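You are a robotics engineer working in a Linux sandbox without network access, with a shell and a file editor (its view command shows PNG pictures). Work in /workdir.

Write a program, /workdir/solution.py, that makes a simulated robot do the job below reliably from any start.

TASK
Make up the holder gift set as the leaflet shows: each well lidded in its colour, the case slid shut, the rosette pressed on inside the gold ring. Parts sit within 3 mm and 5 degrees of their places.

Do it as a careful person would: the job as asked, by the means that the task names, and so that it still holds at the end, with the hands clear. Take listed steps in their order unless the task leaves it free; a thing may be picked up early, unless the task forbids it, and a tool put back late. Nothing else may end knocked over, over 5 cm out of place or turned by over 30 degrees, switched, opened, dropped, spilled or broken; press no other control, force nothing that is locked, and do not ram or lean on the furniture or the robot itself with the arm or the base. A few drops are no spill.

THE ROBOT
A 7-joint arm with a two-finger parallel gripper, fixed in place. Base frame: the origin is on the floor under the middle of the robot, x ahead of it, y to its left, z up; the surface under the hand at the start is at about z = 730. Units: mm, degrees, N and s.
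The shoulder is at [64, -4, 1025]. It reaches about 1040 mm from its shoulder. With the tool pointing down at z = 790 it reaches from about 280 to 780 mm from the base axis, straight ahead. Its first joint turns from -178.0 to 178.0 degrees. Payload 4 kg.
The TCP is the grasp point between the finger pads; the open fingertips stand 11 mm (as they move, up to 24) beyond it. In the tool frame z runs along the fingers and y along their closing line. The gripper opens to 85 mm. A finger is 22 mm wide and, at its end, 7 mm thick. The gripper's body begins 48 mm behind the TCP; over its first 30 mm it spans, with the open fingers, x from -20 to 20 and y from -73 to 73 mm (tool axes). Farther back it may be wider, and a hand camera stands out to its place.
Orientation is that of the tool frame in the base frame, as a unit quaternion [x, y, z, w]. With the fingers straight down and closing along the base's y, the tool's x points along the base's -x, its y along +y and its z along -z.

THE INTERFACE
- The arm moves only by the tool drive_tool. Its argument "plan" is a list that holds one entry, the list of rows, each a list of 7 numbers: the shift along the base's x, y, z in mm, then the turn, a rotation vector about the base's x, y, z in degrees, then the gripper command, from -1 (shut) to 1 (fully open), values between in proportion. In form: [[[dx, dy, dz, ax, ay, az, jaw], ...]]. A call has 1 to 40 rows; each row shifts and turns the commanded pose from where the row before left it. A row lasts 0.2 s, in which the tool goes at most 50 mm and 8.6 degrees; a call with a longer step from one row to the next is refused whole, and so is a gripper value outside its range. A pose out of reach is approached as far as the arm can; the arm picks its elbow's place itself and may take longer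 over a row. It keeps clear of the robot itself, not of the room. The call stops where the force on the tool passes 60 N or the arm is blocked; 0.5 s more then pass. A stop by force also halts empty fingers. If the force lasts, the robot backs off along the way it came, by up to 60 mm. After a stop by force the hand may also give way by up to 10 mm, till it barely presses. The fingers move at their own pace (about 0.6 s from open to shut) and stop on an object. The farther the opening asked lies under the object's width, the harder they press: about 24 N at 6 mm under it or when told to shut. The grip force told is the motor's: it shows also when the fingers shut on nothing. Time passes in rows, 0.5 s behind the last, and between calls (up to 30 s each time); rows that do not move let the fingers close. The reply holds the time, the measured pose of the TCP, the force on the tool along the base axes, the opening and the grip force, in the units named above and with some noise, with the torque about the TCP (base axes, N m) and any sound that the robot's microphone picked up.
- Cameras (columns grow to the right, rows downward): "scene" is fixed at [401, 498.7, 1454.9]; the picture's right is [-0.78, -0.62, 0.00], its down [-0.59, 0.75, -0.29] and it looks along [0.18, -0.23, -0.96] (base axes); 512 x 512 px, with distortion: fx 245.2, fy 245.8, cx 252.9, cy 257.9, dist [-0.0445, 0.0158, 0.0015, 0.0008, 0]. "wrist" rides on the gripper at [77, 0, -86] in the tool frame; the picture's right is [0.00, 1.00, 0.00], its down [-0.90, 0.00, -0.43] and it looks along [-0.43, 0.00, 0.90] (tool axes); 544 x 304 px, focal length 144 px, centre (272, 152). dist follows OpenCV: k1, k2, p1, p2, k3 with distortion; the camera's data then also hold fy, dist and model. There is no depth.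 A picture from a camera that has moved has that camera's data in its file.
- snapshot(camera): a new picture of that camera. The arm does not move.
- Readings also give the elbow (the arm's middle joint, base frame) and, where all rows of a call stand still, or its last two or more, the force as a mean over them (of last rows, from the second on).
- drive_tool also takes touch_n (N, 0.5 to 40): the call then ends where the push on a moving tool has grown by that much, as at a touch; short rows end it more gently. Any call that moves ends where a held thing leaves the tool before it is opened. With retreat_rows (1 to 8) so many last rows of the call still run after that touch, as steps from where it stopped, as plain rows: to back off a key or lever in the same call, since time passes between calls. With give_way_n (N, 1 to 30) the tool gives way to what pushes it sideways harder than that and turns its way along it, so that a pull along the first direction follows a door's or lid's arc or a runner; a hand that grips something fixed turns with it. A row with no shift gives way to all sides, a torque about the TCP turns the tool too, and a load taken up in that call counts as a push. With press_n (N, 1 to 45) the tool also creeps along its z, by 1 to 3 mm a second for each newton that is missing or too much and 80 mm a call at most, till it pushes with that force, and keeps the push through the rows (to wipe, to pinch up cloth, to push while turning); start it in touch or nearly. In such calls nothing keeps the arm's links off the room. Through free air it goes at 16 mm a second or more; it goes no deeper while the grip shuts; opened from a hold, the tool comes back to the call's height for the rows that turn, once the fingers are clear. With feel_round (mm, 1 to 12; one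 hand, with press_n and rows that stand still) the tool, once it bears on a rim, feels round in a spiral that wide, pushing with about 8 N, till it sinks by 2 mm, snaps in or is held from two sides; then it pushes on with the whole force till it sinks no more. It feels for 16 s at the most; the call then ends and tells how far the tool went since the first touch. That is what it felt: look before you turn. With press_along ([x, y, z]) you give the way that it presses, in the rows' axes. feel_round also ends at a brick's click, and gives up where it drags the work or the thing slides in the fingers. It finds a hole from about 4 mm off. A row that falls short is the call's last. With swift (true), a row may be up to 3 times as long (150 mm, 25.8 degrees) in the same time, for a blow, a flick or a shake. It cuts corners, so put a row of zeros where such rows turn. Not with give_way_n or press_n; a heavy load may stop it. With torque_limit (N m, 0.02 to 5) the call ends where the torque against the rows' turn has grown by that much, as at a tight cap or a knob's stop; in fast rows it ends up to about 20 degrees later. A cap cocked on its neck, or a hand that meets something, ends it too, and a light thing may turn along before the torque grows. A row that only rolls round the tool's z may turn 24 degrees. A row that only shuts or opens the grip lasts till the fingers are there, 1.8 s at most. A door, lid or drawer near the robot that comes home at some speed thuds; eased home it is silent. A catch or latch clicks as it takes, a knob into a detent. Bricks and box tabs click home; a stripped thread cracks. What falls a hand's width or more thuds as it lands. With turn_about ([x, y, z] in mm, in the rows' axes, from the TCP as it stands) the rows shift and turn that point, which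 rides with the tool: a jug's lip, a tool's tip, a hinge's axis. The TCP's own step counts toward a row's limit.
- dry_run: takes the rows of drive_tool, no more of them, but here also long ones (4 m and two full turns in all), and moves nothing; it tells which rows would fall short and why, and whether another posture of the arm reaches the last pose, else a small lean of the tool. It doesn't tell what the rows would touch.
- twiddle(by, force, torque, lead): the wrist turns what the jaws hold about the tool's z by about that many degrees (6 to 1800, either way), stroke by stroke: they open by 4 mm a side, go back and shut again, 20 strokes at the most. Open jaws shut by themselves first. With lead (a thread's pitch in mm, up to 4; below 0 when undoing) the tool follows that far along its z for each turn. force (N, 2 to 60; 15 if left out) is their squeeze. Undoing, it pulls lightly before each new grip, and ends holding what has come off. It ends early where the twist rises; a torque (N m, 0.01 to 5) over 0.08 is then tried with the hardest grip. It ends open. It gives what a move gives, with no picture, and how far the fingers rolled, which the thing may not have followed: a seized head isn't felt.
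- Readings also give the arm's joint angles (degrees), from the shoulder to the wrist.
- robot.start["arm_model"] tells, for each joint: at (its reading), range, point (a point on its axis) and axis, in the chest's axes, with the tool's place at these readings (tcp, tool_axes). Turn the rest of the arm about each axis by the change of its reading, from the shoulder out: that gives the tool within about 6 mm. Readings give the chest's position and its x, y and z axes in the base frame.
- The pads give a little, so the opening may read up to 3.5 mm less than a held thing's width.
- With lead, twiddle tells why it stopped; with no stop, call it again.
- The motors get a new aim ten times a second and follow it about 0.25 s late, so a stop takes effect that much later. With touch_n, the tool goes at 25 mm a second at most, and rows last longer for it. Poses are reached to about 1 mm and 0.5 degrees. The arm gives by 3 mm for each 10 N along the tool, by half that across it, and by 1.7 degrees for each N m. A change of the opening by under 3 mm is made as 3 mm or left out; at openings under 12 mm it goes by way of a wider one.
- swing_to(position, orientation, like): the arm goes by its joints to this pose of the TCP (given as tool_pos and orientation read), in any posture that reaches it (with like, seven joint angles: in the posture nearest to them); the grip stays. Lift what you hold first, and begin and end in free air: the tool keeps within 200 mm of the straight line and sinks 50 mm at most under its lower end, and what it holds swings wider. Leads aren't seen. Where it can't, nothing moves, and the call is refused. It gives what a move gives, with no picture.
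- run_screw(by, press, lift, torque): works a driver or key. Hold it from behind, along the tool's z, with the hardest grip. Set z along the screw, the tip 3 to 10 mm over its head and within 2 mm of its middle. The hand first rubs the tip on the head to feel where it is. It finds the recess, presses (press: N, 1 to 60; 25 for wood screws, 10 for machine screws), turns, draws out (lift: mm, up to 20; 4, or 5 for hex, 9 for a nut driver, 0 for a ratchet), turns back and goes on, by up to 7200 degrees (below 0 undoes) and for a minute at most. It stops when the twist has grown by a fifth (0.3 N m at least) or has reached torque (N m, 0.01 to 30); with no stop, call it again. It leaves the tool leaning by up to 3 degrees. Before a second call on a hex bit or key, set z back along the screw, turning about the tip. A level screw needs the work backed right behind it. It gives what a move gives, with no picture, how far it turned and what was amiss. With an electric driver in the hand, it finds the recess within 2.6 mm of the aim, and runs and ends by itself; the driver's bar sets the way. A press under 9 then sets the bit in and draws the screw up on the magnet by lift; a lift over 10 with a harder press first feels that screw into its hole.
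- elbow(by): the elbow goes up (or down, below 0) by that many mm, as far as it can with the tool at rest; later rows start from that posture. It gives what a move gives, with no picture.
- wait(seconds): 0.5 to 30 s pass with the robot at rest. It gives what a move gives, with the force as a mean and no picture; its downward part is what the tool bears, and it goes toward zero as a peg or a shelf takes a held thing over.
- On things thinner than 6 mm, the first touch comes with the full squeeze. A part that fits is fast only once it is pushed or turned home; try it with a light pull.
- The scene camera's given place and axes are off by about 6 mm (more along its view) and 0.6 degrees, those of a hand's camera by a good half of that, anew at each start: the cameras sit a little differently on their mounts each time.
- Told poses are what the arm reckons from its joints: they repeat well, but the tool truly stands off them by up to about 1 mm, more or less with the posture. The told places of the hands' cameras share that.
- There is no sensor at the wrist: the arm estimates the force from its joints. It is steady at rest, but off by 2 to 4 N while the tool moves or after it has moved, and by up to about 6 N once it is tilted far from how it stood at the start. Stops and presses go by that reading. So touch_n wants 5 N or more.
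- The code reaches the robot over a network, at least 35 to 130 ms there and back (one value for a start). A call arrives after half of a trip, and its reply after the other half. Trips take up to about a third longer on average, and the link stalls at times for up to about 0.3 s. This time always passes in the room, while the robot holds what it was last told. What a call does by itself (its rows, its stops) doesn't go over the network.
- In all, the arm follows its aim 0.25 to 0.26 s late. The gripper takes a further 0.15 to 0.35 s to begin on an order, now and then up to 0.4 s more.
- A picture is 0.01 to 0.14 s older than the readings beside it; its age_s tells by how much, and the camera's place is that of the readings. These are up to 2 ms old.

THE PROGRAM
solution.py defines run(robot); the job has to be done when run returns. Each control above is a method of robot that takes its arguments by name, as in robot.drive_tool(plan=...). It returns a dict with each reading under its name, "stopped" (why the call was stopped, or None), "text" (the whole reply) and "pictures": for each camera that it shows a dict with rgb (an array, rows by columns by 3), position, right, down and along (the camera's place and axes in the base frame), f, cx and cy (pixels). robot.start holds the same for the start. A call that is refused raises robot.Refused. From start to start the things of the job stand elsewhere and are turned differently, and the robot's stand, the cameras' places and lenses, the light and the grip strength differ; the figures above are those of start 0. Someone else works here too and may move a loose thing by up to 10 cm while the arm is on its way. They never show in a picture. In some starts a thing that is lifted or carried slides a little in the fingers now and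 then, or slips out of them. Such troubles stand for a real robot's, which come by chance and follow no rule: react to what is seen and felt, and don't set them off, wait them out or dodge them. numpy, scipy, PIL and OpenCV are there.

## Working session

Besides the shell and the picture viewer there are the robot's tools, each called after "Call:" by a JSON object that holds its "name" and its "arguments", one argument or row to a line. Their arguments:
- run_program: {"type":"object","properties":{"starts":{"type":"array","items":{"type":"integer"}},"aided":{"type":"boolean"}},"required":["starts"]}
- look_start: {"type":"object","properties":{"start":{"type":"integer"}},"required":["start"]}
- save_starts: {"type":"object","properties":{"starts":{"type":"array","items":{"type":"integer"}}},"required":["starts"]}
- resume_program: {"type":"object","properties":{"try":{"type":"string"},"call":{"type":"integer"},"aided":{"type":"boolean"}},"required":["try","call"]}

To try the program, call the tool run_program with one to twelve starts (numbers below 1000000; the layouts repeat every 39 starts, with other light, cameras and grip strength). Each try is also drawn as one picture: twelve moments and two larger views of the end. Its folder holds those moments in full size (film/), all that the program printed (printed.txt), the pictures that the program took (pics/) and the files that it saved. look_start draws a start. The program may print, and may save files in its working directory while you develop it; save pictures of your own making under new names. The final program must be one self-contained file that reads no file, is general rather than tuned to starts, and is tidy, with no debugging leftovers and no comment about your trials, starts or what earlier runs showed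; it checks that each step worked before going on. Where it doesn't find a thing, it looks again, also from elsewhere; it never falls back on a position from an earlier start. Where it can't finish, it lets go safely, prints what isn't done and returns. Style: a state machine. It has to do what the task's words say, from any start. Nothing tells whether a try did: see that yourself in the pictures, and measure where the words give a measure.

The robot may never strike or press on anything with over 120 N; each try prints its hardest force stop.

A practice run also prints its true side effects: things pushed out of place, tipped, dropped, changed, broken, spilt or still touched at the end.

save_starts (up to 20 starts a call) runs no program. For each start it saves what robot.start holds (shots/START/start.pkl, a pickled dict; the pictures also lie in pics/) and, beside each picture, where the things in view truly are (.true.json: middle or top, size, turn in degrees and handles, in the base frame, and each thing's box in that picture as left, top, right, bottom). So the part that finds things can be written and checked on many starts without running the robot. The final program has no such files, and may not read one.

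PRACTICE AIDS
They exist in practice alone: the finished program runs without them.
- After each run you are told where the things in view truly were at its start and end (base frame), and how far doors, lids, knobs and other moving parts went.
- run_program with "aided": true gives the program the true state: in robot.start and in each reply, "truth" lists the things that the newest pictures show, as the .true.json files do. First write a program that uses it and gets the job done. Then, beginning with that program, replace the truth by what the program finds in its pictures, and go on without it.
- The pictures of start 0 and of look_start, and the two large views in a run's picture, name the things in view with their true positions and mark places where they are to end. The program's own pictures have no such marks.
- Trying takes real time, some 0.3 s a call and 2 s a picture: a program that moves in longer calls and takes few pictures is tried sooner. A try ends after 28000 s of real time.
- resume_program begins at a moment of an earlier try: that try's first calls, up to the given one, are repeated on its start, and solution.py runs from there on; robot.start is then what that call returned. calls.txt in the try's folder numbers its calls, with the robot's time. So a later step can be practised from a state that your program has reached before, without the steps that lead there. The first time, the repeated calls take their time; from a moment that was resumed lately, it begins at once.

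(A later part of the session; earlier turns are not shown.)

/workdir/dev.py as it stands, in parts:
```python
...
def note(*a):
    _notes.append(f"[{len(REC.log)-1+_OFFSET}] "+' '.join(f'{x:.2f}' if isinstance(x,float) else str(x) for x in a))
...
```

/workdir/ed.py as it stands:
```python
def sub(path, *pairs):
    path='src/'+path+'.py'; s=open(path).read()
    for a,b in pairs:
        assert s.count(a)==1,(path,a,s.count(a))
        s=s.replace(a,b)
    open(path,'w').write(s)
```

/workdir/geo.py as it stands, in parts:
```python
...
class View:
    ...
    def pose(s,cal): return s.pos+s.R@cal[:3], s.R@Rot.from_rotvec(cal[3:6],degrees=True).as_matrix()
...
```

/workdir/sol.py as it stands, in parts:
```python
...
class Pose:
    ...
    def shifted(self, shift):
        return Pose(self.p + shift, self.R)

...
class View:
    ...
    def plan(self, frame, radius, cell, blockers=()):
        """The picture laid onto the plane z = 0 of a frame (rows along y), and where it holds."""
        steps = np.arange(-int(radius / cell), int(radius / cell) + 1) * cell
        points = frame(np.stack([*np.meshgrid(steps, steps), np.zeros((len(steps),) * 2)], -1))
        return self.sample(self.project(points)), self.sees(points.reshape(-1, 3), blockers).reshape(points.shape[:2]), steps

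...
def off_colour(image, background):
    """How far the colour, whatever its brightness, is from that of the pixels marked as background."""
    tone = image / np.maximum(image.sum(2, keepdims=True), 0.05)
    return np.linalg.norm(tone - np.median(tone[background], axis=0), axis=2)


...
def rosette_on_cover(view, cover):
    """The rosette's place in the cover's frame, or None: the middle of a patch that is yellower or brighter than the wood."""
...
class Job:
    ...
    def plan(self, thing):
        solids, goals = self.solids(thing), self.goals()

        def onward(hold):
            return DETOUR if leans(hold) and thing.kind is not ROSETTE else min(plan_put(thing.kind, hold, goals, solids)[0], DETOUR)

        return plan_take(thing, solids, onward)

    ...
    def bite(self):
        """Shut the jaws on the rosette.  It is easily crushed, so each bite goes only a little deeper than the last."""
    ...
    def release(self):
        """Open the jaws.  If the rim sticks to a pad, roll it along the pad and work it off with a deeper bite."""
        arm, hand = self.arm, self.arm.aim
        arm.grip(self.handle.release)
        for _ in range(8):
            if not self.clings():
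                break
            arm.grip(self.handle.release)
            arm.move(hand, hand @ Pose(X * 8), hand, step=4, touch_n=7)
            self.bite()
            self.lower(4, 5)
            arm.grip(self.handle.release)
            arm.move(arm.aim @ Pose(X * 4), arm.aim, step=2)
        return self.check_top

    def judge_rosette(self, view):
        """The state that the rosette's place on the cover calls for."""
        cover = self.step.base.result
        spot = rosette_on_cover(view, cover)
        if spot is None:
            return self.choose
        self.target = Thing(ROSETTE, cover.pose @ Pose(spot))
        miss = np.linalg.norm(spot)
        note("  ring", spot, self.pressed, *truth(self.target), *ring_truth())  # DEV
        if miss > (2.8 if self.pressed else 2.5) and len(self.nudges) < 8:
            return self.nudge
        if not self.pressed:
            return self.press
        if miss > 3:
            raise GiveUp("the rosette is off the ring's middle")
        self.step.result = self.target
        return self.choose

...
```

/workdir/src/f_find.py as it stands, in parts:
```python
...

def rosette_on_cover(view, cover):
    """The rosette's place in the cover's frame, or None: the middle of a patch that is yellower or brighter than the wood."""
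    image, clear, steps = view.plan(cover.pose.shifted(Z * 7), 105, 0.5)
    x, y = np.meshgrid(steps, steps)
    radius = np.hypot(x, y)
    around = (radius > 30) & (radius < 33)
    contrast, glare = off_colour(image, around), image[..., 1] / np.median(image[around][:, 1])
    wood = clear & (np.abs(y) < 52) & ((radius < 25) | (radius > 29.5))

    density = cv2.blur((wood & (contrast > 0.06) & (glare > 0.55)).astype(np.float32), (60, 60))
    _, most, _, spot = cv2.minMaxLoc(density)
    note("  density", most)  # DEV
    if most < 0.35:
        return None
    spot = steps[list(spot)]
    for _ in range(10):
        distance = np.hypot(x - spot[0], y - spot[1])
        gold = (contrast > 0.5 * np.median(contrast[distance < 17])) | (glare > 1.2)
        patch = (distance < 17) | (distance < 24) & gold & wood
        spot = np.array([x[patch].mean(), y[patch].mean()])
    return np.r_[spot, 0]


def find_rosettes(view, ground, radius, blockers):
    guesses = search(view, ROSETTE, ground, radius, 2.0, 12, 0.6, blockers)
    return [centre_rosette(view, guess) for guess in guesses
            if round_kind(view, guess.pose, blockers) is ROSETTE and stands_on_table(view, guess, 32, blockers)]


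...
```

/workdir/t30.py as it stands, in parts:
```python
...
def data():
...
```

View /workdir/view/v.png

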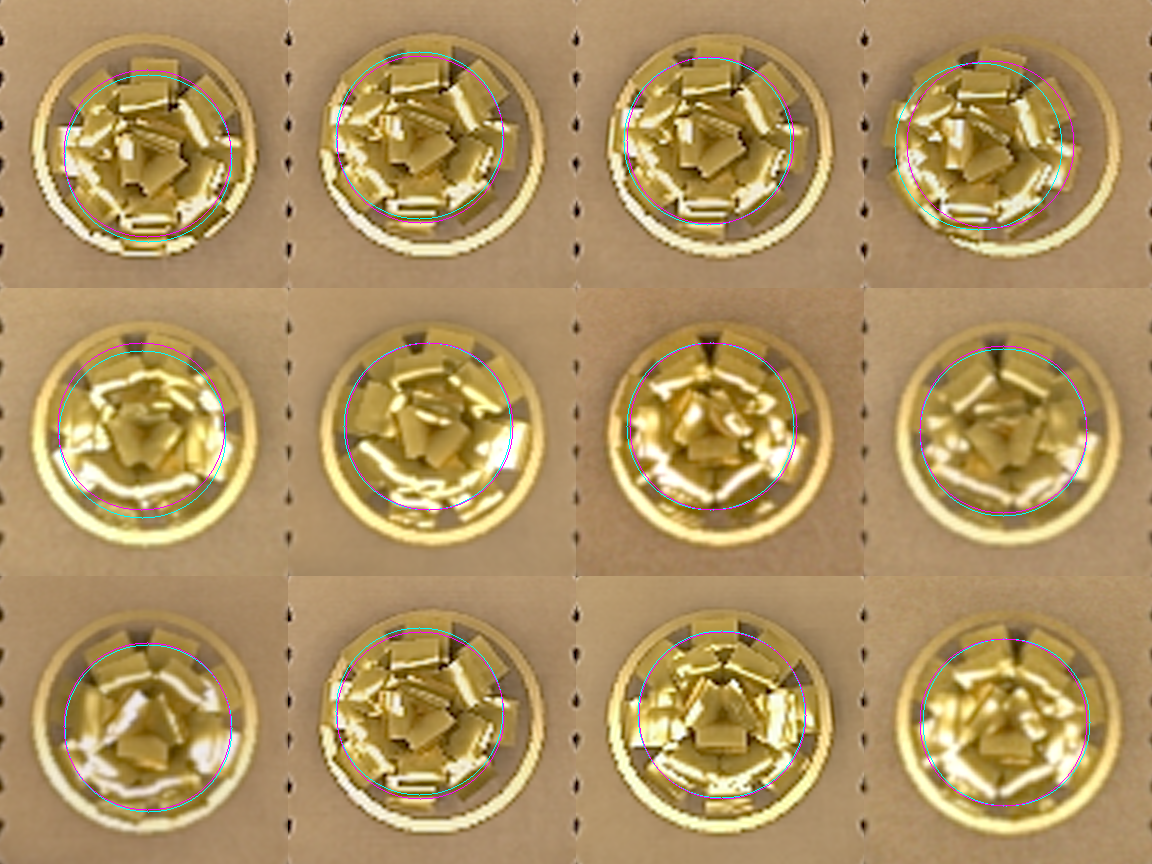

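```bash
cd /workdir && cat > t31.py <<'EOF'
from t30 import *
D=data()
def maps(view,cover,h):
    image, clear, steps = view.plan(cover.pose.shifted(Z * h), 105, 0.5)
    x, y = np.meshgrid(steps, steps); radius = np.hypot(x, y); around = (radius > 30) & (radius < 33)
    contrast, glare = off_colour(image, around), image[..., 1] / np.median(image[around][:, 1])
    wood = clear & (np.abs(y) < 52) & ((radius < 24) | (radius > 29.5))
    return x,y,steps,contrast,glare,wood
for h in (3,6):
    M=[maps(v,cv,h) for r,c,v,cv,t in D]; T=np.array([d[4] for d in D])
    G=[]
    for (x,y,steps,contrast,glare,wood),t in zip(M,T):
        d=np.hypot(x-t[0],y-t[1]); lvl=np.median(contrast[d<17]); G.append((contrast>0.5*lvl)|(glare>1.2))
    prof=[np.mean(np.concatenate([g[m[5]&(abs(np.hypot(m[0]-t[0],m[1]-t[1])-r)<.5)] for g,m,t in zip(G,M,T)])) for r in range(14,30)]
    print(h,np.round(prof,2))
    for r0,r1 in ((19,27),(20,26),(21,25),(18,28)):
        E=[]
        for (x,y,steps,contrast,glare,wood),g,t in zip(M,G,T):
            k=np.arange(-30,30.1,.5); ker=np.interp(np.hypot(*np.meshgrid(k,k)),(r0,r1),(1,0)).astype(np.float32)
            fit=2*cv2.filter2D((g&wood).astype(np.float32),-1,ker)-cv2.filter2D(wood.astype(np.float32),-1,ker**2)
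            fit+=0
            _,b,_,s=cv2.minMaxLoc(fit*(np.hypot(x-t[0],y-t[1])<12)); E.append(steps[list(s)])
        E=np.array(E); big=np.linalg.norm(T,axis=1)>2.8
        print(' ',r0,r1,'err',(E-T).mean(0),(E-T).std(0),'gain big',(E[big]*T[big]).sum()/(T[big]**2).sum(),'gain small',(E[~big]*T[~big]).sum()/(T[~big]**2).sum())
E=np.array([rosette_on_cover(v,cv)[:2] for r,c,v,cv,t in D]); print('old',(E-T).mean(0),(E-T).std(0),(E[big]*T[big]).sum()/(T[big]**2).sum(),(E[~big]*T[~big]).sum()/(T[~big]**2).sum())
EOF
python3 t31.py
```

```text
3 [0.98 0.99 0.98 0.98 0.97 0.96 0.92 0.85 0.79 0.75 0.63 0.42 0.16 0.01 0.01 0.  ]
  19 27 err [0.2  0.02] [0.58 0.67] gain big 0.9292269971173917 gain small 0.5490397805212619
  20 26 err [0.22 0.03] [0.6  0.67] gain big 0.9216063086047512 gain small 0.517832647462277
  21 25 err [0.19 0.03] [0.72 0.7 ] gain big 0.8763791789536464 gain small 0.44238683127572004
  18 28 err [0.2  0.03] [0.57 0.66] gain big 0.9151452900831648 gain small 0.5953360768175582
6 [0.98 0.99 0.98 0.97 0.96 0.95 0.89 0.82 0.78 0.74 0.61 0.45 0.18 0.03 0.   0.  ]
  19 27 err [ 0.21 -0.12] [0.56 0.63] gain big 0.9327060070905536 gain small 0.6279149519890258
  20 26 err [ 0.18 -0.16] [0.58 0.64] gain big 0.9285643285510752 gain small 0.5658436213991768
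  21 25 err [ 0.19 -0.14] [0.71 0.7 ] gain big 0.9045425930220999 gain small 0.45679012345679
  18 28 err [ 0.22 -0.1 ] [0.58 0.62] gain big 0.9088499387031577 gain small 0.6570644718792864
old [ 0.4  -0.09] [0.66 0.83] 0.6895738191189815 0.9058416741651989
```

```bash
cd /workdir && python3 - <<'EOF'
from ed import sub
s=open('src/f_find.py').read()
a=s.index('def rosette_on_cover'); b=s.index('def find_rosettes')
s=s[:a]+'''PETAL_SHARE = np.interp(np.hypot(*np.mgrid[-30:30.1:0.5, -30:30.1:0.5]), (19, 27), (1, 0)).astype(np.float32)


def rosette_on_cover(view, cover):
    """The rosette's place in the cover's frame, or None: where it best explains what is yellower or brighter than the wood."""
    image, clear, steps = view.plan(cover.pose.shifted(Z * 6), 105, 0.5)
    x, y = np.meshgrid(steps, steps)
    radius = np.hypot(x, y)
    around = (radius > 30) & (radius < 33)
    contrast, glare = off_colour(image, around), image[..., 1] / np.median(image[around][:, 1])
    wood = (clear & (np.abs(y) < 52) & ((radius < 24) | (radius > 29.5))).astype(np.float32)       # without the gold ring

    _, density, _, spot = cv2.minMaxLoc(cv2.blur(wood * (contrast > 0.06) * (glare > 0.55), (60, 60)))
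    note("  density", density)  # DEV
    if density < 0.35:
        return None
    distance = np.hypot(x - steps[spot[0]], y - steps[spot[1]])
    gold = (contrast > 0.5 * np.median(contrast[distance < 15])) | (glare > 1.2)
    fit = 2 * cv2.filter2D(wood * gold, -1, PETAL_SHARE) - cv2.filter2D(wood, -1, PETAL_SHARE ** 2)
    return np.r_[steps[list(cv2.minMaxLoc(fit, (distance < 14).astype(np.uint8))[3])], 0]


'''+s[b:]
open('src/f_find.py','w').write(s)
sub('h_job',("(2.8 if self.pressed else 2.5)","(2.8 if self.pressed else 2.4)"),
('''        """Open the jaws.  If the rim sticks to a pad, roll it along the pad and work it off with a deeper bite."""''',
 '''        """Open the jaws.  While the rim sticks to a pad, work it off: roll it along the pad, bite anew and rub."""'''))
EOF
python3 build.py; cat > t31.py <<'EOF'
from t30 import *
D=data(); T=np.array([d[4] for d in D]); big=np.linalg.norm(T,axis=1)>2.8
E=np.array([rosette_on_cover(v,cv)[:2] for r,c,v,cv,t in D]); print((E-T).mean(0),(E-T).std(0),np.abs(E-T).max(0),(E[big]*T[big]).sum()/(T[big]**2).sum())
EOF
python3 t31.py; python3 build.py dev.py; cat sm.py
```

```text
[ 0.22 -0.15] [0.56 0.61] [1.5 1.6] 0.9514263940889963
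import sys,glob,re,pickle,numpy as np
def vecs(l): return [np.array(v.split(),float) for v in re.findall(r'\[\s*(-?[\d.]+(?:\s+-?[\d.]+){2})\s*\]',l)]
for d in sorted(glob.glob(f'runs/{sys.argv[1]}*'),key=lambda d:int(d.split('start')[1])):
    lines=open(d+'/notes.txt').read().split('\n')
    states=[l.split()[-1] for l in lines if '== ' in l]
    print('#',d[5:],{s:states.count(s) for s in dict.fromkeys(states) if s in('hunt','recover','rest','mend','herd','nudge','right') or (s,states.count(s)) not in [('find_case',1),('calibrate',1),('survey',2),('grasp',10),('carry',10),('seat',9),('inspect',9),('insert',1),('slide',1),('shut',1),('pinch',1),('stick',1),('press',1),('check_top',3),('finish',1)] and s not in('choose','approach')}, open(d+'/printed.txt').read().replace('\n','; '))
    for l in lines:
        v=vecs(l); show=False
        if re.search(r'STOP|LOST|lies|FELT|SOUND|entered False|!',l) and 'it sank' not in l: show=True
        elif re.search(r'\]   held ',l):
            sc=float(re.search(r' (\d\.\d\d) ',l)[1]); show=np.abs(v[0]).max()>2.5 or np.abs(v[1]).max()>2.5 or sc<0.35 or (len(v)>2 and np.abs(v[2]).max()>3)
        elif re.search(r'\]   (ring|pushed) ',l): show=' ring ' in l or np.abs(v[0]).max()>2.5
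        elif ' result ' in l and len(v)>=2 and 'place' not in l: show=np.abs(v[0]).max()>2.3 or np.abs(v[1]).max()>3 or float(re.search(r' (\d\.\d\d) ',l)[1])<0.7
        elif ' grip ' in l: w=float(l.split()[2]); show=not(abs(w-45)<1 or abs(w-14.2)<1 or abs(w-11.8)<1)
        elif ' seen ' in l and len(v)>1: show=np.abs(v[1]).max()>3
        elif ' down ' in l: show=np.abs(v[0]).max()>2
        elif '] case [' in l: show=len(v)>0 and np.abs(v[-1]).max()>1.7
        if show: print('   ',re.sub(r'\s+',' ',l)[:150].replace('; the commanded pose is now the measured one',''))
    L=pickle.load(open(d+'/log.pkl','rb')); T=np.array([[1,-1],[1,1]])/2**.5
    for n,k,o in L[::-1]:
        t={x['name']:np.array(x['centre']) for x in o.get('truth') or []}
        if 'stick-on rosette' in t and 'sliding fretwork lid' in t and 'presentation case' in t:
            print('    END rosette-ring',(T@(t['stick-on rosette']-t['sliding fretwork lid'])[:2]+(4.6,0)).round(1),'cover-case',(T@(t['sliding fretwork lid']-t['presentation case'])[:2]-(4.6,0)).round(1)); break
```

Call:
{"name": "run_program", "arguments": {
  "starts": [29,30,31,32,33,34,36,37,38],
  "aided": true
}}

```text
start 29: the program ran to its end; ended at 512 s after 283 calls; force stops 0; side effects: none; picture: runs/080_start29/film.png
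truly, at the start (base frame, mm): waxed holder block middle [415.0, 599.0, 746.0], turned -40.0 degrees; waxed holder block middle [442.0, 367.0, 746.0], turned 72.0 degrees; waxed holder block middle [499.0, 254.0, 746.0], turned -41.0 degrees; knobbed lid middle [362.0, 427.0, 743.0], turned -119.0 degrees; knobbed lid middle [568.0, 292.0, 743.0], turned -164.0 degrees; knobbed lid middle [583.0, 110.0, 743.0], turned -40.0 degrees; knobbed lid middle [636.0, 49.0, 743.0], turned 174.0 degrees; knobbed lid middle [623.0, 209.0, 743.0], turned 108.0 degrees; knobbed lid middle [863.0, 264.0, 743.0], turned -61.0 degrees; sliding fretwork lid middle [863.0, 32.0, 747.0], turned 139.0 degrees; stick-on rosette middle [478.0, 499.0, 740.0], turned 19.0 degrees
truly, at the end (base frame, mm): waxed holder block middle [717.0, 307.0, 752.0], turned -135.0 degrees; waxed holder block middle [616.0, 405.0, 752.0], turned 45.0 degrees; knobbed lid middle [632.0, 420.0, 774.0], turned -146.0 degrees; knobbed lid middle [601.0, 390.0, 775.0], turned -157.0 degrees; knobbed lid middle [732.0, 323.0, 774.0], turned 124.0 degrees; knobbed lid middle [701.0, 292.0, 775.0], turned -31.0 degrees; sliding fretwork lid middle [670.0, 353.0, 802.0], turned -45.0 degrees; stick-on rosette middle [667.0, 356.0, 806.0], turned 0.0 degrees; presentation case middle [666.0, 356.0, 766.0], turned -45.0 degrees; leaflet middle [907.0, 466.0, 863.0], turned -47.0 degrees

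start 30: the program ran to its end; ended at 538 s after 313 calls; force stops 0; side effects: none; picture: runs/080_start30/film.png
truly, at the start (base frame, mm): waxed holder block middle [313.0, 505.0, 746.0], turned -72.0 degrees; waxed holder block middle [252.0, 385.0, 746.0], turned -19.0 degrees; waxed holder block middle [337.0, 265.0, 746.0], turned 166.0 degrees; knobbed lid middle [368.0, 172.0, 743.0], turned -41.0 degrees; knobbed lid middle [451.0, 66.0, 743.0], turned -39.0 degrees; knobbed lid middle [510.0, -5.0, 743.0], turned 93.0 degrees; knobbed lid middle [455.0, 491.0, 743.0], turned -125.0 degrees; knobbed lid middle [563.0, 64.0, 743.0], turned 31.0 degrees; knobbed lid middle [452.0, 205.0, 743.0], turned -110.0 degrees; sliding fretwork lid middle [679.0, -63.0, 748.0], turned -115.0 degrees; stick-on rosette middle [387.0, 433.0, 740.0], turned 47.0 degrees; wooden collar middle [136.0, 448.0, 754.0], turned -49.0 degrees; narrow ribbon reel middle [95.0, 489.0, 763.0], turned 130.0 degrees; narrow ribbon reel middle [54.0, 530.0, 763.0], turned 130.0 degrees; narrow ribbon reel middle [13.0, 571.0, 763.0], turned 130.0 degrees
truly, at the end (base frame, mm): waxed holder block middle [511.0, 300.0, 752.0], turned -135.0 degrees; waxed holder block middle [610.0, 202.0, 752.0], turned 45.0 degrees; knobbed lid middle [526.0, 314.0, 775.0], turned -42.0 degrees; knobbed lid middle [626.0, 217.0, 775.0], turned 109.0 degrees; knobbed lid middle [496.0, 285.0, 775.0], turned -140.0 degrees; knobbed lid middle [595.0, 187.0, 775.0], turned -110.0 degrees; sliding fretwork lid middle [564.0, 248.0, 802.0], turned -45.0 degrees; stick-on rosette middle [562.0, 251.0, 806.0], turned -134.0 degrees; presentation case middle [560.0,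 250.0, 766.0], turned -45.0 degrees; leaflet middle [818.0, 346.0, 863.0], turned -29.0 degrees

start 31: the program ran to its end; ended at 651 s after 337 calls; force stops 0; side effects: none; picture: runs/080_start31/film.png
truly, at the start (base frame, mm): waxed holder block middle [265.0, 508.0, 746.0], turned -147.0 degrees; waxed holder block middle [382.0, 389.0, 746.0], turned -118.0 degrees; waxed holder block middle [441.0, 252.0, 746.0], turned -49.0 degrees; knobbed lid middle [794.0, 246.0, 743.0], turned -79.0 degrees; knobbed lid middle [499.0, 171.0, 743.0], turned -41.0 degrees; knobbed lid middle [538.0, 110.0, 743.0], turned -153.0 degrees; knobbed lid middle [307.0, 327.0, 743.0], turned 69.0 degrees; knobbed lid middle [576.0, 198.0, 743.0], turned -98.0 degrees; knobbed lid middle [622.0, 128.0, 743.0], turned -14.0 degrees; sliding fretwork lid middle [727.0, 39.0, 748.0], turned 26.0 degrees; stick-on rosette middle [457.0, 592.0, 740.0], turned -167.0 degrees; wooden collar middle [171.0, 554.0, 754.0], turned -49.0 degrees; narrow ribbon reel middle [130.0, 595.0, 763.0], turned 130.0 degrees; narrow ribbon reel middle [89.0, 636.0, 763.0], turned 130.0 degrees; narrow ribbon reel middle [48.0, 677.0, 763.0], turned 130.0 degrees; stop peg middle [-21.0, 711.0, 758.0], turned -45.0 degrees
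truly, at the end (base frame, mm): waxed holder block middle [546.0, 405.0, 752.0], turned -135.0 degrees; waxed holder block middle [645.0, 306.0, 752.0], turned 45.0 degrees; knobbed lid middle [629.0, 291.0, 775.0], turned -64.0 degrees; knobbed lid middle [659.0, 321.0, 775.0], turned -139.0 degrees; knobbed lid middle [531.0, 389.0, 775.0], turned 54.0 degrees; knobbed lid middle [560.0, 419.0, 775.0], turned 15.0 degrees; sliding fretwork lid middle [598.0, 353.0, 802.0], turned -45.0 degrees; stick-on rosette middle [595.0, 355.0, 806.0], turned -2.0 degrees; presentation case middle [595.0, 356.0, 766.0], turned -45.0 degrees; leaflet middle [776.0, 544.0, 863.0], turned -41.0 degrees

start 32: the program ran to its end; ended at 648 s after 358 calls; force stops 0; side effects: none; picture: runs/080_start32/film.png
truly, at the start (base frame, mm): waxed holder block middle [453.0, 304.0, 746.0], turned 129.0 degrees; waxed holder block middle [263.0, 630.0, 746.0], turned -44.0 degrees; waxed holder block middle [449.0, 617.0, 746.0], turned 87.0 degrees; knobbed lid middle [259.0, 389.0, 743.0], turned 146.0 degrees; knobbed lid middle [571.0, 209.0, 743.0], turned 84.0 degrees; knobbed lid middle [484.0, 182.0, 743.0], turned -37.0 degrees; knobbed lid middle [317.0, 313.0, 743.0], turned 114.0 degrees; knobbed lid middle [420.0, 517.0, 743.0], turned -115.0 degrees; knobbed lid middle [733.0, 296.0, 743.0], turned 128.0 degrees; sliding fretwork lid middle [713.0, 15.0, 753.0], turned 141.0 degrees; stick-on rosette middle [338.0, 545.0, 740.0], turned -26.0 degrees; presentation case middle [561.0, 391.0, 766.0], turned -45.0 degrees; wooden collar middle [136.0, 590.0, 754.0], turned -49.0 degrees
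truly, at the end (base frame, mm): waxed holder block middle [511.0, 440.0, 752.0], turned -135.0 degrees; waxed holder block middle [610.0, 342.0, 752.0], turned 45.0 degrees; knobbed lid middle [527.0, 455.0, 775.0], turned 131.0 degrees; knobbed lid middle [495.0, 425.0, 775.0], turned 108.0 degrees; knobbed lid middle [626.0, 357.0, 775.0], turned -144.0 degrees; knobbed lid middle [595.0, 327.0, 775.0], turned 129.0 degrees; sliding fretwork lid middle [562.0, 388.0, 802.0], turned -45.0 degrees; stick-on rosette middle [559.0, 390.0, 806.0], turned 129.0 degrees; presentation case middle [559.0, 391.0, 766.0], turned -45.0 degrees; leaflet middle [831.0, 450.0, 863.0], turned -52.0 degrees

start 33: the program ran to its end; ended at 548 s after 308 calls; force stops 0; side effects: none; picture: runs/080_start33/film.png
truly, at the start (base frame, mm): waxed holder block middle [274.0, 266.0, 746.0], turned -139.0 degrees; waxed holder block middle [321.0, 473.0, 746.0], turned 33.0 degrees; waxed holder block middle [408.0, 162.0, 746.0], turned 47.0 degrees; knobbed lid middle [422.0, 49.0, 743.0], turned 139.0 degrees; knobbed lid middle [618.0, 22.0, 743.0], turned -51.0 degrees; knobbed lid middle [527.0, -4.0, 743.0], turned -39.0 degrees; knobbed lid middle [503.0, 149.0, 743.0], turned 17.0 degrees; knobbed lid middle [395.0, 343.0, 743.0], turned -146.0 degrees; knobbed lid middle [526.0, 79.0, 743.0], turned 41.0 degrees; sliding fretwork lid middle [713.0, -131.0, 752.0], turned -31.0 degrees; stick-on rosette middle [512.0, 394.0, 740.0], turned -111.0 degrees; presentation case middle [596.0, 214.0, 766.0], turned -45.0 degrees; leaflet middle [732.0, 438.0, 863.0], turned -57.0 degrees
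truly, at the end (base frame, mm): waxed holder block middle [546.0, 264.0, 752.0], turned -135.0 degrees; waxed holder block middle [645.0, 165.0, 752.0], turned 45.0 degrees; waxed holder block middle [597.0, 215.0, 752.0], turned 45.0 degrees; knobbed lid middle [631.0, 150.0, 775.0], turned 154.0 degrees; knobbed lid middle [661.0, 179.0, 775.0], turned -24.0 degrees; knobbed lid middle [532.0, 249.0, 775.0], turned 32.0 degrees; knobbed lid middle [563.0, 278.0, 775.0], turned 57.0 degrees; sliding fretwork lid middle [598.0, 212.0, 802.0], turned -45.0 degrees; stick-on rosette middle [594.0, 214.0, 806.0], turned -83.0 degrees; presentation case middle [595.0, 215.0, 766.0], turned -45.0 degrees; leaflet middle [732.0, 438.0, 863.0], turned -57.0 degrees

start 34: the program ran to its end; ended at 589 s after 314 calls; force stops 0; side effects: none; picture: runs/080_start34/film.png
truly, at the start (base frame, mm): waxed holder block middle [361.0, 399.0, 746.0], turned 160.0 degrees; waxed holder block middle [418.0, 278.0, 746.0], turned 45.0 degrees; waxed holder block middle [491.0, 246.0, 746.0], turned -151.0 degrees; knobbed lid middle [314.0, 316.0, 743.0], turned 140.0 degrees; knobbed lid middle [637.0, 93.0, 743.0], turned -30.0 degrees; knobbed lid middle [589.0, 39.0, 743.0], turned -91.0 degrees; knobbed lid middle [420.0, 499.0, 743.0], turned 89.0 degrees; knobbed lid middle [542.0, 189.0, 743.0], turned -120.0 degrees; knobbed lid middle [771.0, 95.0, 743.0], turned -18.0 degrees; sliding fretwork lid middle [857.0, -72.0, 749.0], turned 85.0 degrees; stick-on rosette middle [584.0, 526.0, 740.0], turned -172.0 degrees; wooden collar middle [242.0, 484.0, 754.0], turned -49.0 degrees; narrow ribbon reel middle [201.0, 525.0, 763.0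], turned 130.0 degrees; narrow ribbon reel middle [160.0, 566.0, 763.0], turned 130.0 degrees; narrow ribbon reel middle [119.0, 607.0, 763.0], turned 130.0 degrees; stop peg middle [50.0, 641.0, 758.0], turned -45.0 degrees
truly, at the end (base frame, mm): waxed holder block middle [715.0, 236.0, 752.0], turned -135.0 degrees; waxed holder block middle [617.0, 334.0, 752.0], turned -135.0 degrees; knobbed lid middle [632.0, 350.0, 774.0], turned 124.0 degrees; knobbed lid middle [601.0, 319.0, 775.0], turned -15.0 degrees; knobbed lid middle [731.0, 251.0, 775.0], turned -121.0 degrees; knobbed lid middle [700.0, 221.0, 775.0], turned -4.0 degrees; sliding fretwork lid middle [670.0, 282.0, 802.0], turned -45.0 degrees; stick-on rosette middle [668.0, 284.0, 806.0], turned 180.0 degrees; presentation case middle [666.0, 285.0, 766.0], turned -45.0 degrees; leaflet middle [883.0, 379.0, 863.0], turned -57.0 degrees

start 36: the program ran to its end; ended at 549 s after 312 calls; force stops 0; side effects: none; picture: runs/080_start36/film.png
truly, at the start (base frame, mm): waxed holder block middle [261.0, 503.0, 746.0], turned 146.0 degrees; waxed holder block middle [471.0, 506.0, 746.0], turned 119.0 degrees; waxed holder block middle [414.0, 346.0, 746.0], turned 87.0 degrees; knobbed lid middle [353.0, 461.0, 743.0], turned 167.0 degrees; knobbed lid middle [708.0, -33.0, 743.0], turned 53.0 degrees; knobbed lid middle [480.0, 217.0, 743.0], turned -29.0 degrees; knobbed lid middle [594.0, 227.0, 743.0], turned -5.0 degrees; knobbed lid middle [298.0, 397.0, 743.0], turned 144.0 degrees; knobbed lid middle [537.0, 294.0, 743.0], turned 173.0 degrees; sliding fretwork lid middle [780.0, 137.0, 747.0], turned -40.0 degrees; stick-on rosette middle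 [582.0, 683.0, 740.0], turned 78.0 degrees; wooden collar middle [206.0, 590.0, 754.0], turned -49.0 degrees; narrow ribbon reel middle [165.0, 631.0, 763.0], turned 130.0 degrees; narrow ribbon reel middle [124.0, 672.0, 763.0], turned 130.0 degrees; narrow ribbon reel middle [83.0, 713.0, 763.0], turned 130.0 degrees; stop peg middle [14.0, 747.0, 758.0], turned -45.0 degrees
truly, at the end (base frame, mm): waxed holder block middle [583.0, 442.0, 752.0], turned 45.0 degrees; waxed holder block middle [682.0, 343.0, 752.0], turned 45.0 degrees; knobbed lid middle [666.0, 327.0, 775.0], turned 136.0 degrees; knobbed lid middle [698.0, 358.0, 775.0], turned -29.0 degrees; knobbed lid middle [568.0, 427.0, 775.0], turned 10.0 degrees; knobbed lid middle [598.0, 458.0, 775.0], turned -170.0 degrees; sliding fretwork lid middle [635.0, 390.0, 802.0], turned -45.0 degrees; stick-on rosette middle [631.0, 393.0, 806.0], turned 91.0 degrees; presentation case middle [631.0, 392.0, 766.0], turned -45.0 degrees; leaflet middle [891.0, 471.0, 863.0], turned -54.0 degrees

start 37: the program ran to its end; ended at 602 s after 331 calls; force stops 0; side effects: none; picture: runs/080_start37/film.png
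truly, at the start (base frame, mm): waxed holder block middle [477.0, 591.0, 746.0], turned 48.0 degrees; waxed holder block middle [298.0, 465.0, 746.0], turned 79.0 degrees; waxed holder block middle [411.0, 331.0, 746.0], turned 138.0 degrees; knobbed lid middle [320.0, 319.0, 743.0], turned -54.0 degrees; knobbed lid middle [484.0, 152.0, 743.0], turned -48.0 degrees; knobbed lid middle [587.0, 150.0, 743.0], turned -60.0 degrees; knobbed lid middle [474.0, 265.0, 743.0], turned -31.0 degrees; knobbed lid middle [675.0, 185.0, 743.0], turned 77.0 degrees; knobbed lid middle [531.0, 220.0, 743.0], turned -79.0 degrees; sliding fretwork lid middle [794.0, 10.0, 749.0], turned 152.0 degrees; stick-on rosette middle [431.0, 501.0, 740.0], turned -17.0 degrees; wooden collar middle [171.0, 554.0, 754.0], turned -49.0 degrees; narrow ribbon reel middle [130.0, 595.0, 763.0], turned 130.0 degrees; narrow ribbon reel middle [89.0, 636.0, 763.0], turned 130.0 degrees; narrow ribbon reel middle [48.0, 677.0, 763.0], turned 130.0 degrees
truly, at the end (base frame, mm): waxed holder block middle [545.0, 404.0, 752.0], turned 45.0 degrees; waxed holder block middle [643.0, 306.0, 752.0], turned -135.0 degrees; knobbed lid middle [628.0, 290.0, 775.0], turned -70.0 degrees; knobbed lid middle [530.0, 388.0, 775.0], turned -18.0 degrees; knobbed lid middle [659.0, 320.0, 775.0], turned -45.0 degrees; knobbed lid middle [560.0, 418.0, 775.0], turned -63.0 degrees; sliding fretwork lid middle [598.0, 353.0, 802.0], turned -45.0 degrees; stick-on rosette middle [597.0, 357.0, 806.0], turned 179.0 degrees; presentation case middle [595.0, 356.0, 766.0], turned -45.0 degrees; leaflet middle [857.0, 399.0, 863.0], turned -45.0 degrees

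start 38: the program ran to its end; ended at 506 s after 289 calls; force stops 0; side effects: none; picture: runs/080_start38/film.png
truly, at the start (base frame, mm): waxed holder block middle [179.0, 330.0, 746.0], turned 106.0 degrees; waxed holder block middle [274.0, 465.0, 746.0], turned 159.0 degrees; waxed holder block middle [354.0, 193.0, 746.0], turned 42.0 degrees; knobbed lid middle [454.0, 3.0, 743.0], turned 36.0 degrees; knobbed lid middle [772.0, 52.0, 743.0], turned 163.0 degrees; knobbed lid middle [485.0, 75.0, 743.0], turned 82.0 degrees; knobbed lid middle [422.0, 110.0, 743.0], turned -140.0 degrees; knobbed lid middle [528.0, 131.0, 743.0], turned -59.0 degrees; knobbed lid middle [710.0, 93.0, 743.0], turned 142.0 degrees; sliding fretwork lid middle [664.0, -107.0, 752.0], turned -25.0 degrees; stick-on rosette middle [397.0, 435.0, 740.0], turned 175.0 degrees; presentation case middle [561.0, 250.0, 766.0], turned -45.0 degrees
truly, at the end (base frame, mm): waxed holder block middle [609.0, 200.0, 752.0], turned -135.0 degrees; waxed holder block middle [511.0, 299.0, 752.0], turned 45.0 degrees; knobbed lid middle [527.0, 314.0, 775.0], turned 66.0 degrees; knobbed lid middle [495.0, 284.0, 775.0], turned -167.0 degrees; knobbed lid middle [623.0, 216.0, 775.0], turned 82.0 degrees; knobbed lid middle [593.0, 185.0, 775.0], turned 157.0 degrees; sliding fretwork lid middle [563.0, 247.0, 802.0], turned -45.0 degrees; stick-on rosette middle [558.0, 251.0, 806.0], turned -4.0 degrees; presentation case middle [560.0, 250.0, 766.0], turned -45.0 degrees; leaflet middle [713.0, 437.0, 863.0], turned -56.0 degrees
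```

```bash
cd /workdir; cp -r src src_v5; python3 sm.py 080 2>&1 | cut -c1-250 | head -80; wc -l src/*
```

```text
# 080_start29 {'grasp': 11, 'carry': 11, 'review': 1, 'rest': 1, 'herd': 2, 'release': 1} 
    [241] pushed [3. 0.4 0.6] [0.5 0.6 0.4]
    [245] seen rosette 0.88520014 [-233.6 -268.2 0. ] ERR [-1.7 -4.4 0.5] yaw 16.7 tilt 0
    [273] ring [1. 0. 0.] False ERR [-0.9 0.1 0.8] yaw -0.2 tilt 0 TRUE [-0.3 -0.7]
    [282] ring [1. 0. 0.] True ERR [-1.7 -0.1 1.3] yaw -0.1 tilt 0 TRUE [ 0.4 -0. ]
    END rosette-ring [0.4 0. ] cover-case [0.3 0.7]
# 080_start30 {'grasp': 11, 'review': 1, 'herd': 7, 'release': 1} 
    [199] down [0.5 0.5 4.3] [ 3.4 -0.4 2.8]
    [200] grip 0.00 21.80 [ 1.2 0.3 -0.1]
    [303] ring [1. 1. 0.] False ERR [-1.2 -0.4 0.8] yaw -0.9 tilt 0 TRUE [1.1 0.7]
    [312] ring [1. 1. 0.] True ERR [-0.8 -0.1 1. ] yaw -0.9 tilt 0 TRUE [1.1 0.7]
    END rosette-ring [1.1 0.7] cover-case [-0.4  1.4]
# 080_start31 {'survey': 5, 'grasp': 11, 'carry': 11, 'review': 1, 'haul': 3, 'rest': 1, 'herd': 3, 'release': 1} 
    [234] pushed [75.3 15.9 -0.1] [0.4 2. 0.9]
    [327] ring [ 1. -1.5 0. ] False ERR [ 1. -2.4 0.9] yaw 0.7 tilt 0 TRUE [ 1.1 -0.7]
    [336] ring [ 1. -1.5 0. ] True ERR [ 1.2 -2.1 1.1] yaw 1.7 tilt 0 TRUE [ 1.1 -0.7]
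    END rosette-ring [ 1.1 -0.7] cover-case [-0.4  0. ]
# 080_start32 {'grasp': 14, 'carry': 13, 'recover': 2, 'examine': 2, 'rest': 1, 'review': 1, 'check_top': 7, 'herd': 2, 'release': 1, 'nudge': 4} 
    [73] STOP stopped in row 4: the held thing left the tool
    [73] LOST at [-239. 52.5 93. ]
    [77] lies ERR [-23.1 -50.5 93.3] yaw -41.1 tilt 0
    [173] STOP stopped in row 6: the held thing left the tool
    [173] LOST at [ 131. -120.3 98.9]
    [177] lies ERR [23.1 20.8 98.7] yaw -0.0 tilt 0
    [182] grip 0.00 25.80 [-0.7 0.8 1.4]
    [320] ring [2. 1.5 0. ] False ERR [0.7 0.7 1.1] yaw 5.3 tilt 0 TRUE [1.8 1.4]
    [327] ring [2. 1.5 0. ] False ERR [-0.1 0.6 0.8] yaw 5.2 tilt 0 TRUE [1.8 1.4]
    [334] ring [2. 1.5 0. ] False ERR [-0. 0.7 0.9] yaw 5.2 tilt 0 TRUE [1.8 1.4]
    [341] ring [ 2. -4. 0.] False ERR [0.1 1. 1. ] yaw 5.2 tilt 0 TRUE [ 1.8 -4.2]
    [348] ring [ 0.5 -0.5 0. ] False ERR [-0. 0.4 0.8] yaw 6.2 tilt 0 TRUE [ 1.1 -0.7]
    [357] ring [ 0.5 -0.5 0. ] True ERR [0.1 1.1 0.8] yaw 6.2 tilt 0 TRUE [ 1.1 -0.7]
    END rosette-ring [ 1.1 -0.7] cover-case [-0.4  0. ]
# 080_start33 {'survey': 3, 'review': 1, 'haul': 1, 'herd': 5, 'release': 1} 
    [298] ring [ 0. -0.5 0. ] False ERR [-0.3 0.6 1.5] yaw -7.0 tilt 0 TRUE [-0.3 -0.7]
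    [307] ring [ 0. -0.5 0. ] True ERR [-0.3 1.2 1.1] yaw -7.0 tilt 0 TRUE [ 0.4 -1.4]
    END rosette-ring [ 0.4 -1.4] cover-case [-0.4  0. ]
# 080_start34 {'grasp': 12, 'carry': 11, 'hunt': 1, 'review': 1, 'rest': 1, 'herd': 3, 'release': 1} 
    [101] grip 0.00 30.20 [-0.5 1.5 0. ]
    [304] ring [2. 0. 0.] False ERR [0.4 0.2 0.9] yaw -0.5 tilt 0 TRUE [ 1.8 -0. ]
    [313] ring [1.5 0. 0. ] True ERR [-0.9 -0.6 0.8] yaw -0.4 tilt 0 TRUE [ 1.8 -0. ]
    END rosette-ring [1.8 0. ] cover-case [0.3 0.7]
# 080_start36 {'grasp': 11, 'hunt': 1, 'review': 1, 'herd': 4, 'release': 1} 
    [121] result 0.96 [0.2 2.4 0.5] [ 1.1 -0.1 0. ] ERR [-0.7 1.2 0.7] yaw 0.0 tilt 1
    [126] grip 0.00 25.20 [-1.4 -0.1 -0.7]
    [302] ring [ 0. -1. 0.] False ERR [-0.2 -0.4 1.1] yaw -0.9 tilt 0 TRUE [-1.1 -0. ]
    [311] ring [ 0. -0.5 0. ] True ERR [-0.2 0.5 1. ] yaw -0.9 tilt 0 TRUE [-0.3 -0.7]
    END rosette-ring [-0.3 -0.7] cover-case [-0.4  1.4]
# 080_start37 {'grasp': 12, 'carry': 12, 'hunt': 1, 'review': 1, 'rest': 2, 'recover': 1, 'herd': 3, 'release': 1} 
    [62] held block 0.91 2 [ 0.5 -0.1 3.7] [-0.1 1.6 0.1] 44.90 ERR [0.2 0.9 1.1] yaw -0.4 tilt 1
    [78] FELT [-2.7 -0.7 1.2] [2.4 0. 0.5]
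    [226] STOP stopped in row 14: the held thing left the tool
    [226] LOST at [ 269.4 -149.5 95.5]
    [230] lies ERR [ 0.1 4.4 79. ] yaw -11.7 tilt 0
    [240] held cover 0.81 3 [-0. -0.3 7. ] [2.3 0.6 0.1] 12.10 ERR [ 0.9 -0.3 0.3] yaw -0.3 tilt 2
    [321] ring [1. 2. 0.] False ERR [-0.1 0.2 0.7] yaw 0.8 tilt 0 TRUE [0.4 1.4]
    [330] ring [1. 2. 0.] True ERR [-0. -0.4 0.9] yaw 0.7 tilt 0 TRUE [1.1 2.1]
    END rosette-ring [1.1 2.1] cover-case [-0.4  0. ]
# 080_start38 {'review': 1, 'herd': 4, 'release': 1} 
    [279] ring [-0.5 -1. 0. ] False ERR [ 0.6 -0.8 1.1] yaw 3.9 tilt 0 TRUE [-1.1 -1.4]
    [288] ring [-0.5 -1. 0. ] True ERR [ 1.5 -1. 1.2] yaw 3.9 tilt 0 TRUE [-1.8 -0.7]
    END rosette-ring [-1.8 -0.7] cover-case [-0.4  0. ]
    34 src/a_head.py
    96 src/b_geom.py
   106 src/c_arm.py
   217 src/d_shapes.py
   192 src/e_sight.py
   203 src/f_find.py
   144 src/f_strays.py
   346 src/g_plan.py
   813 src/h_job.py
  2151 total
```

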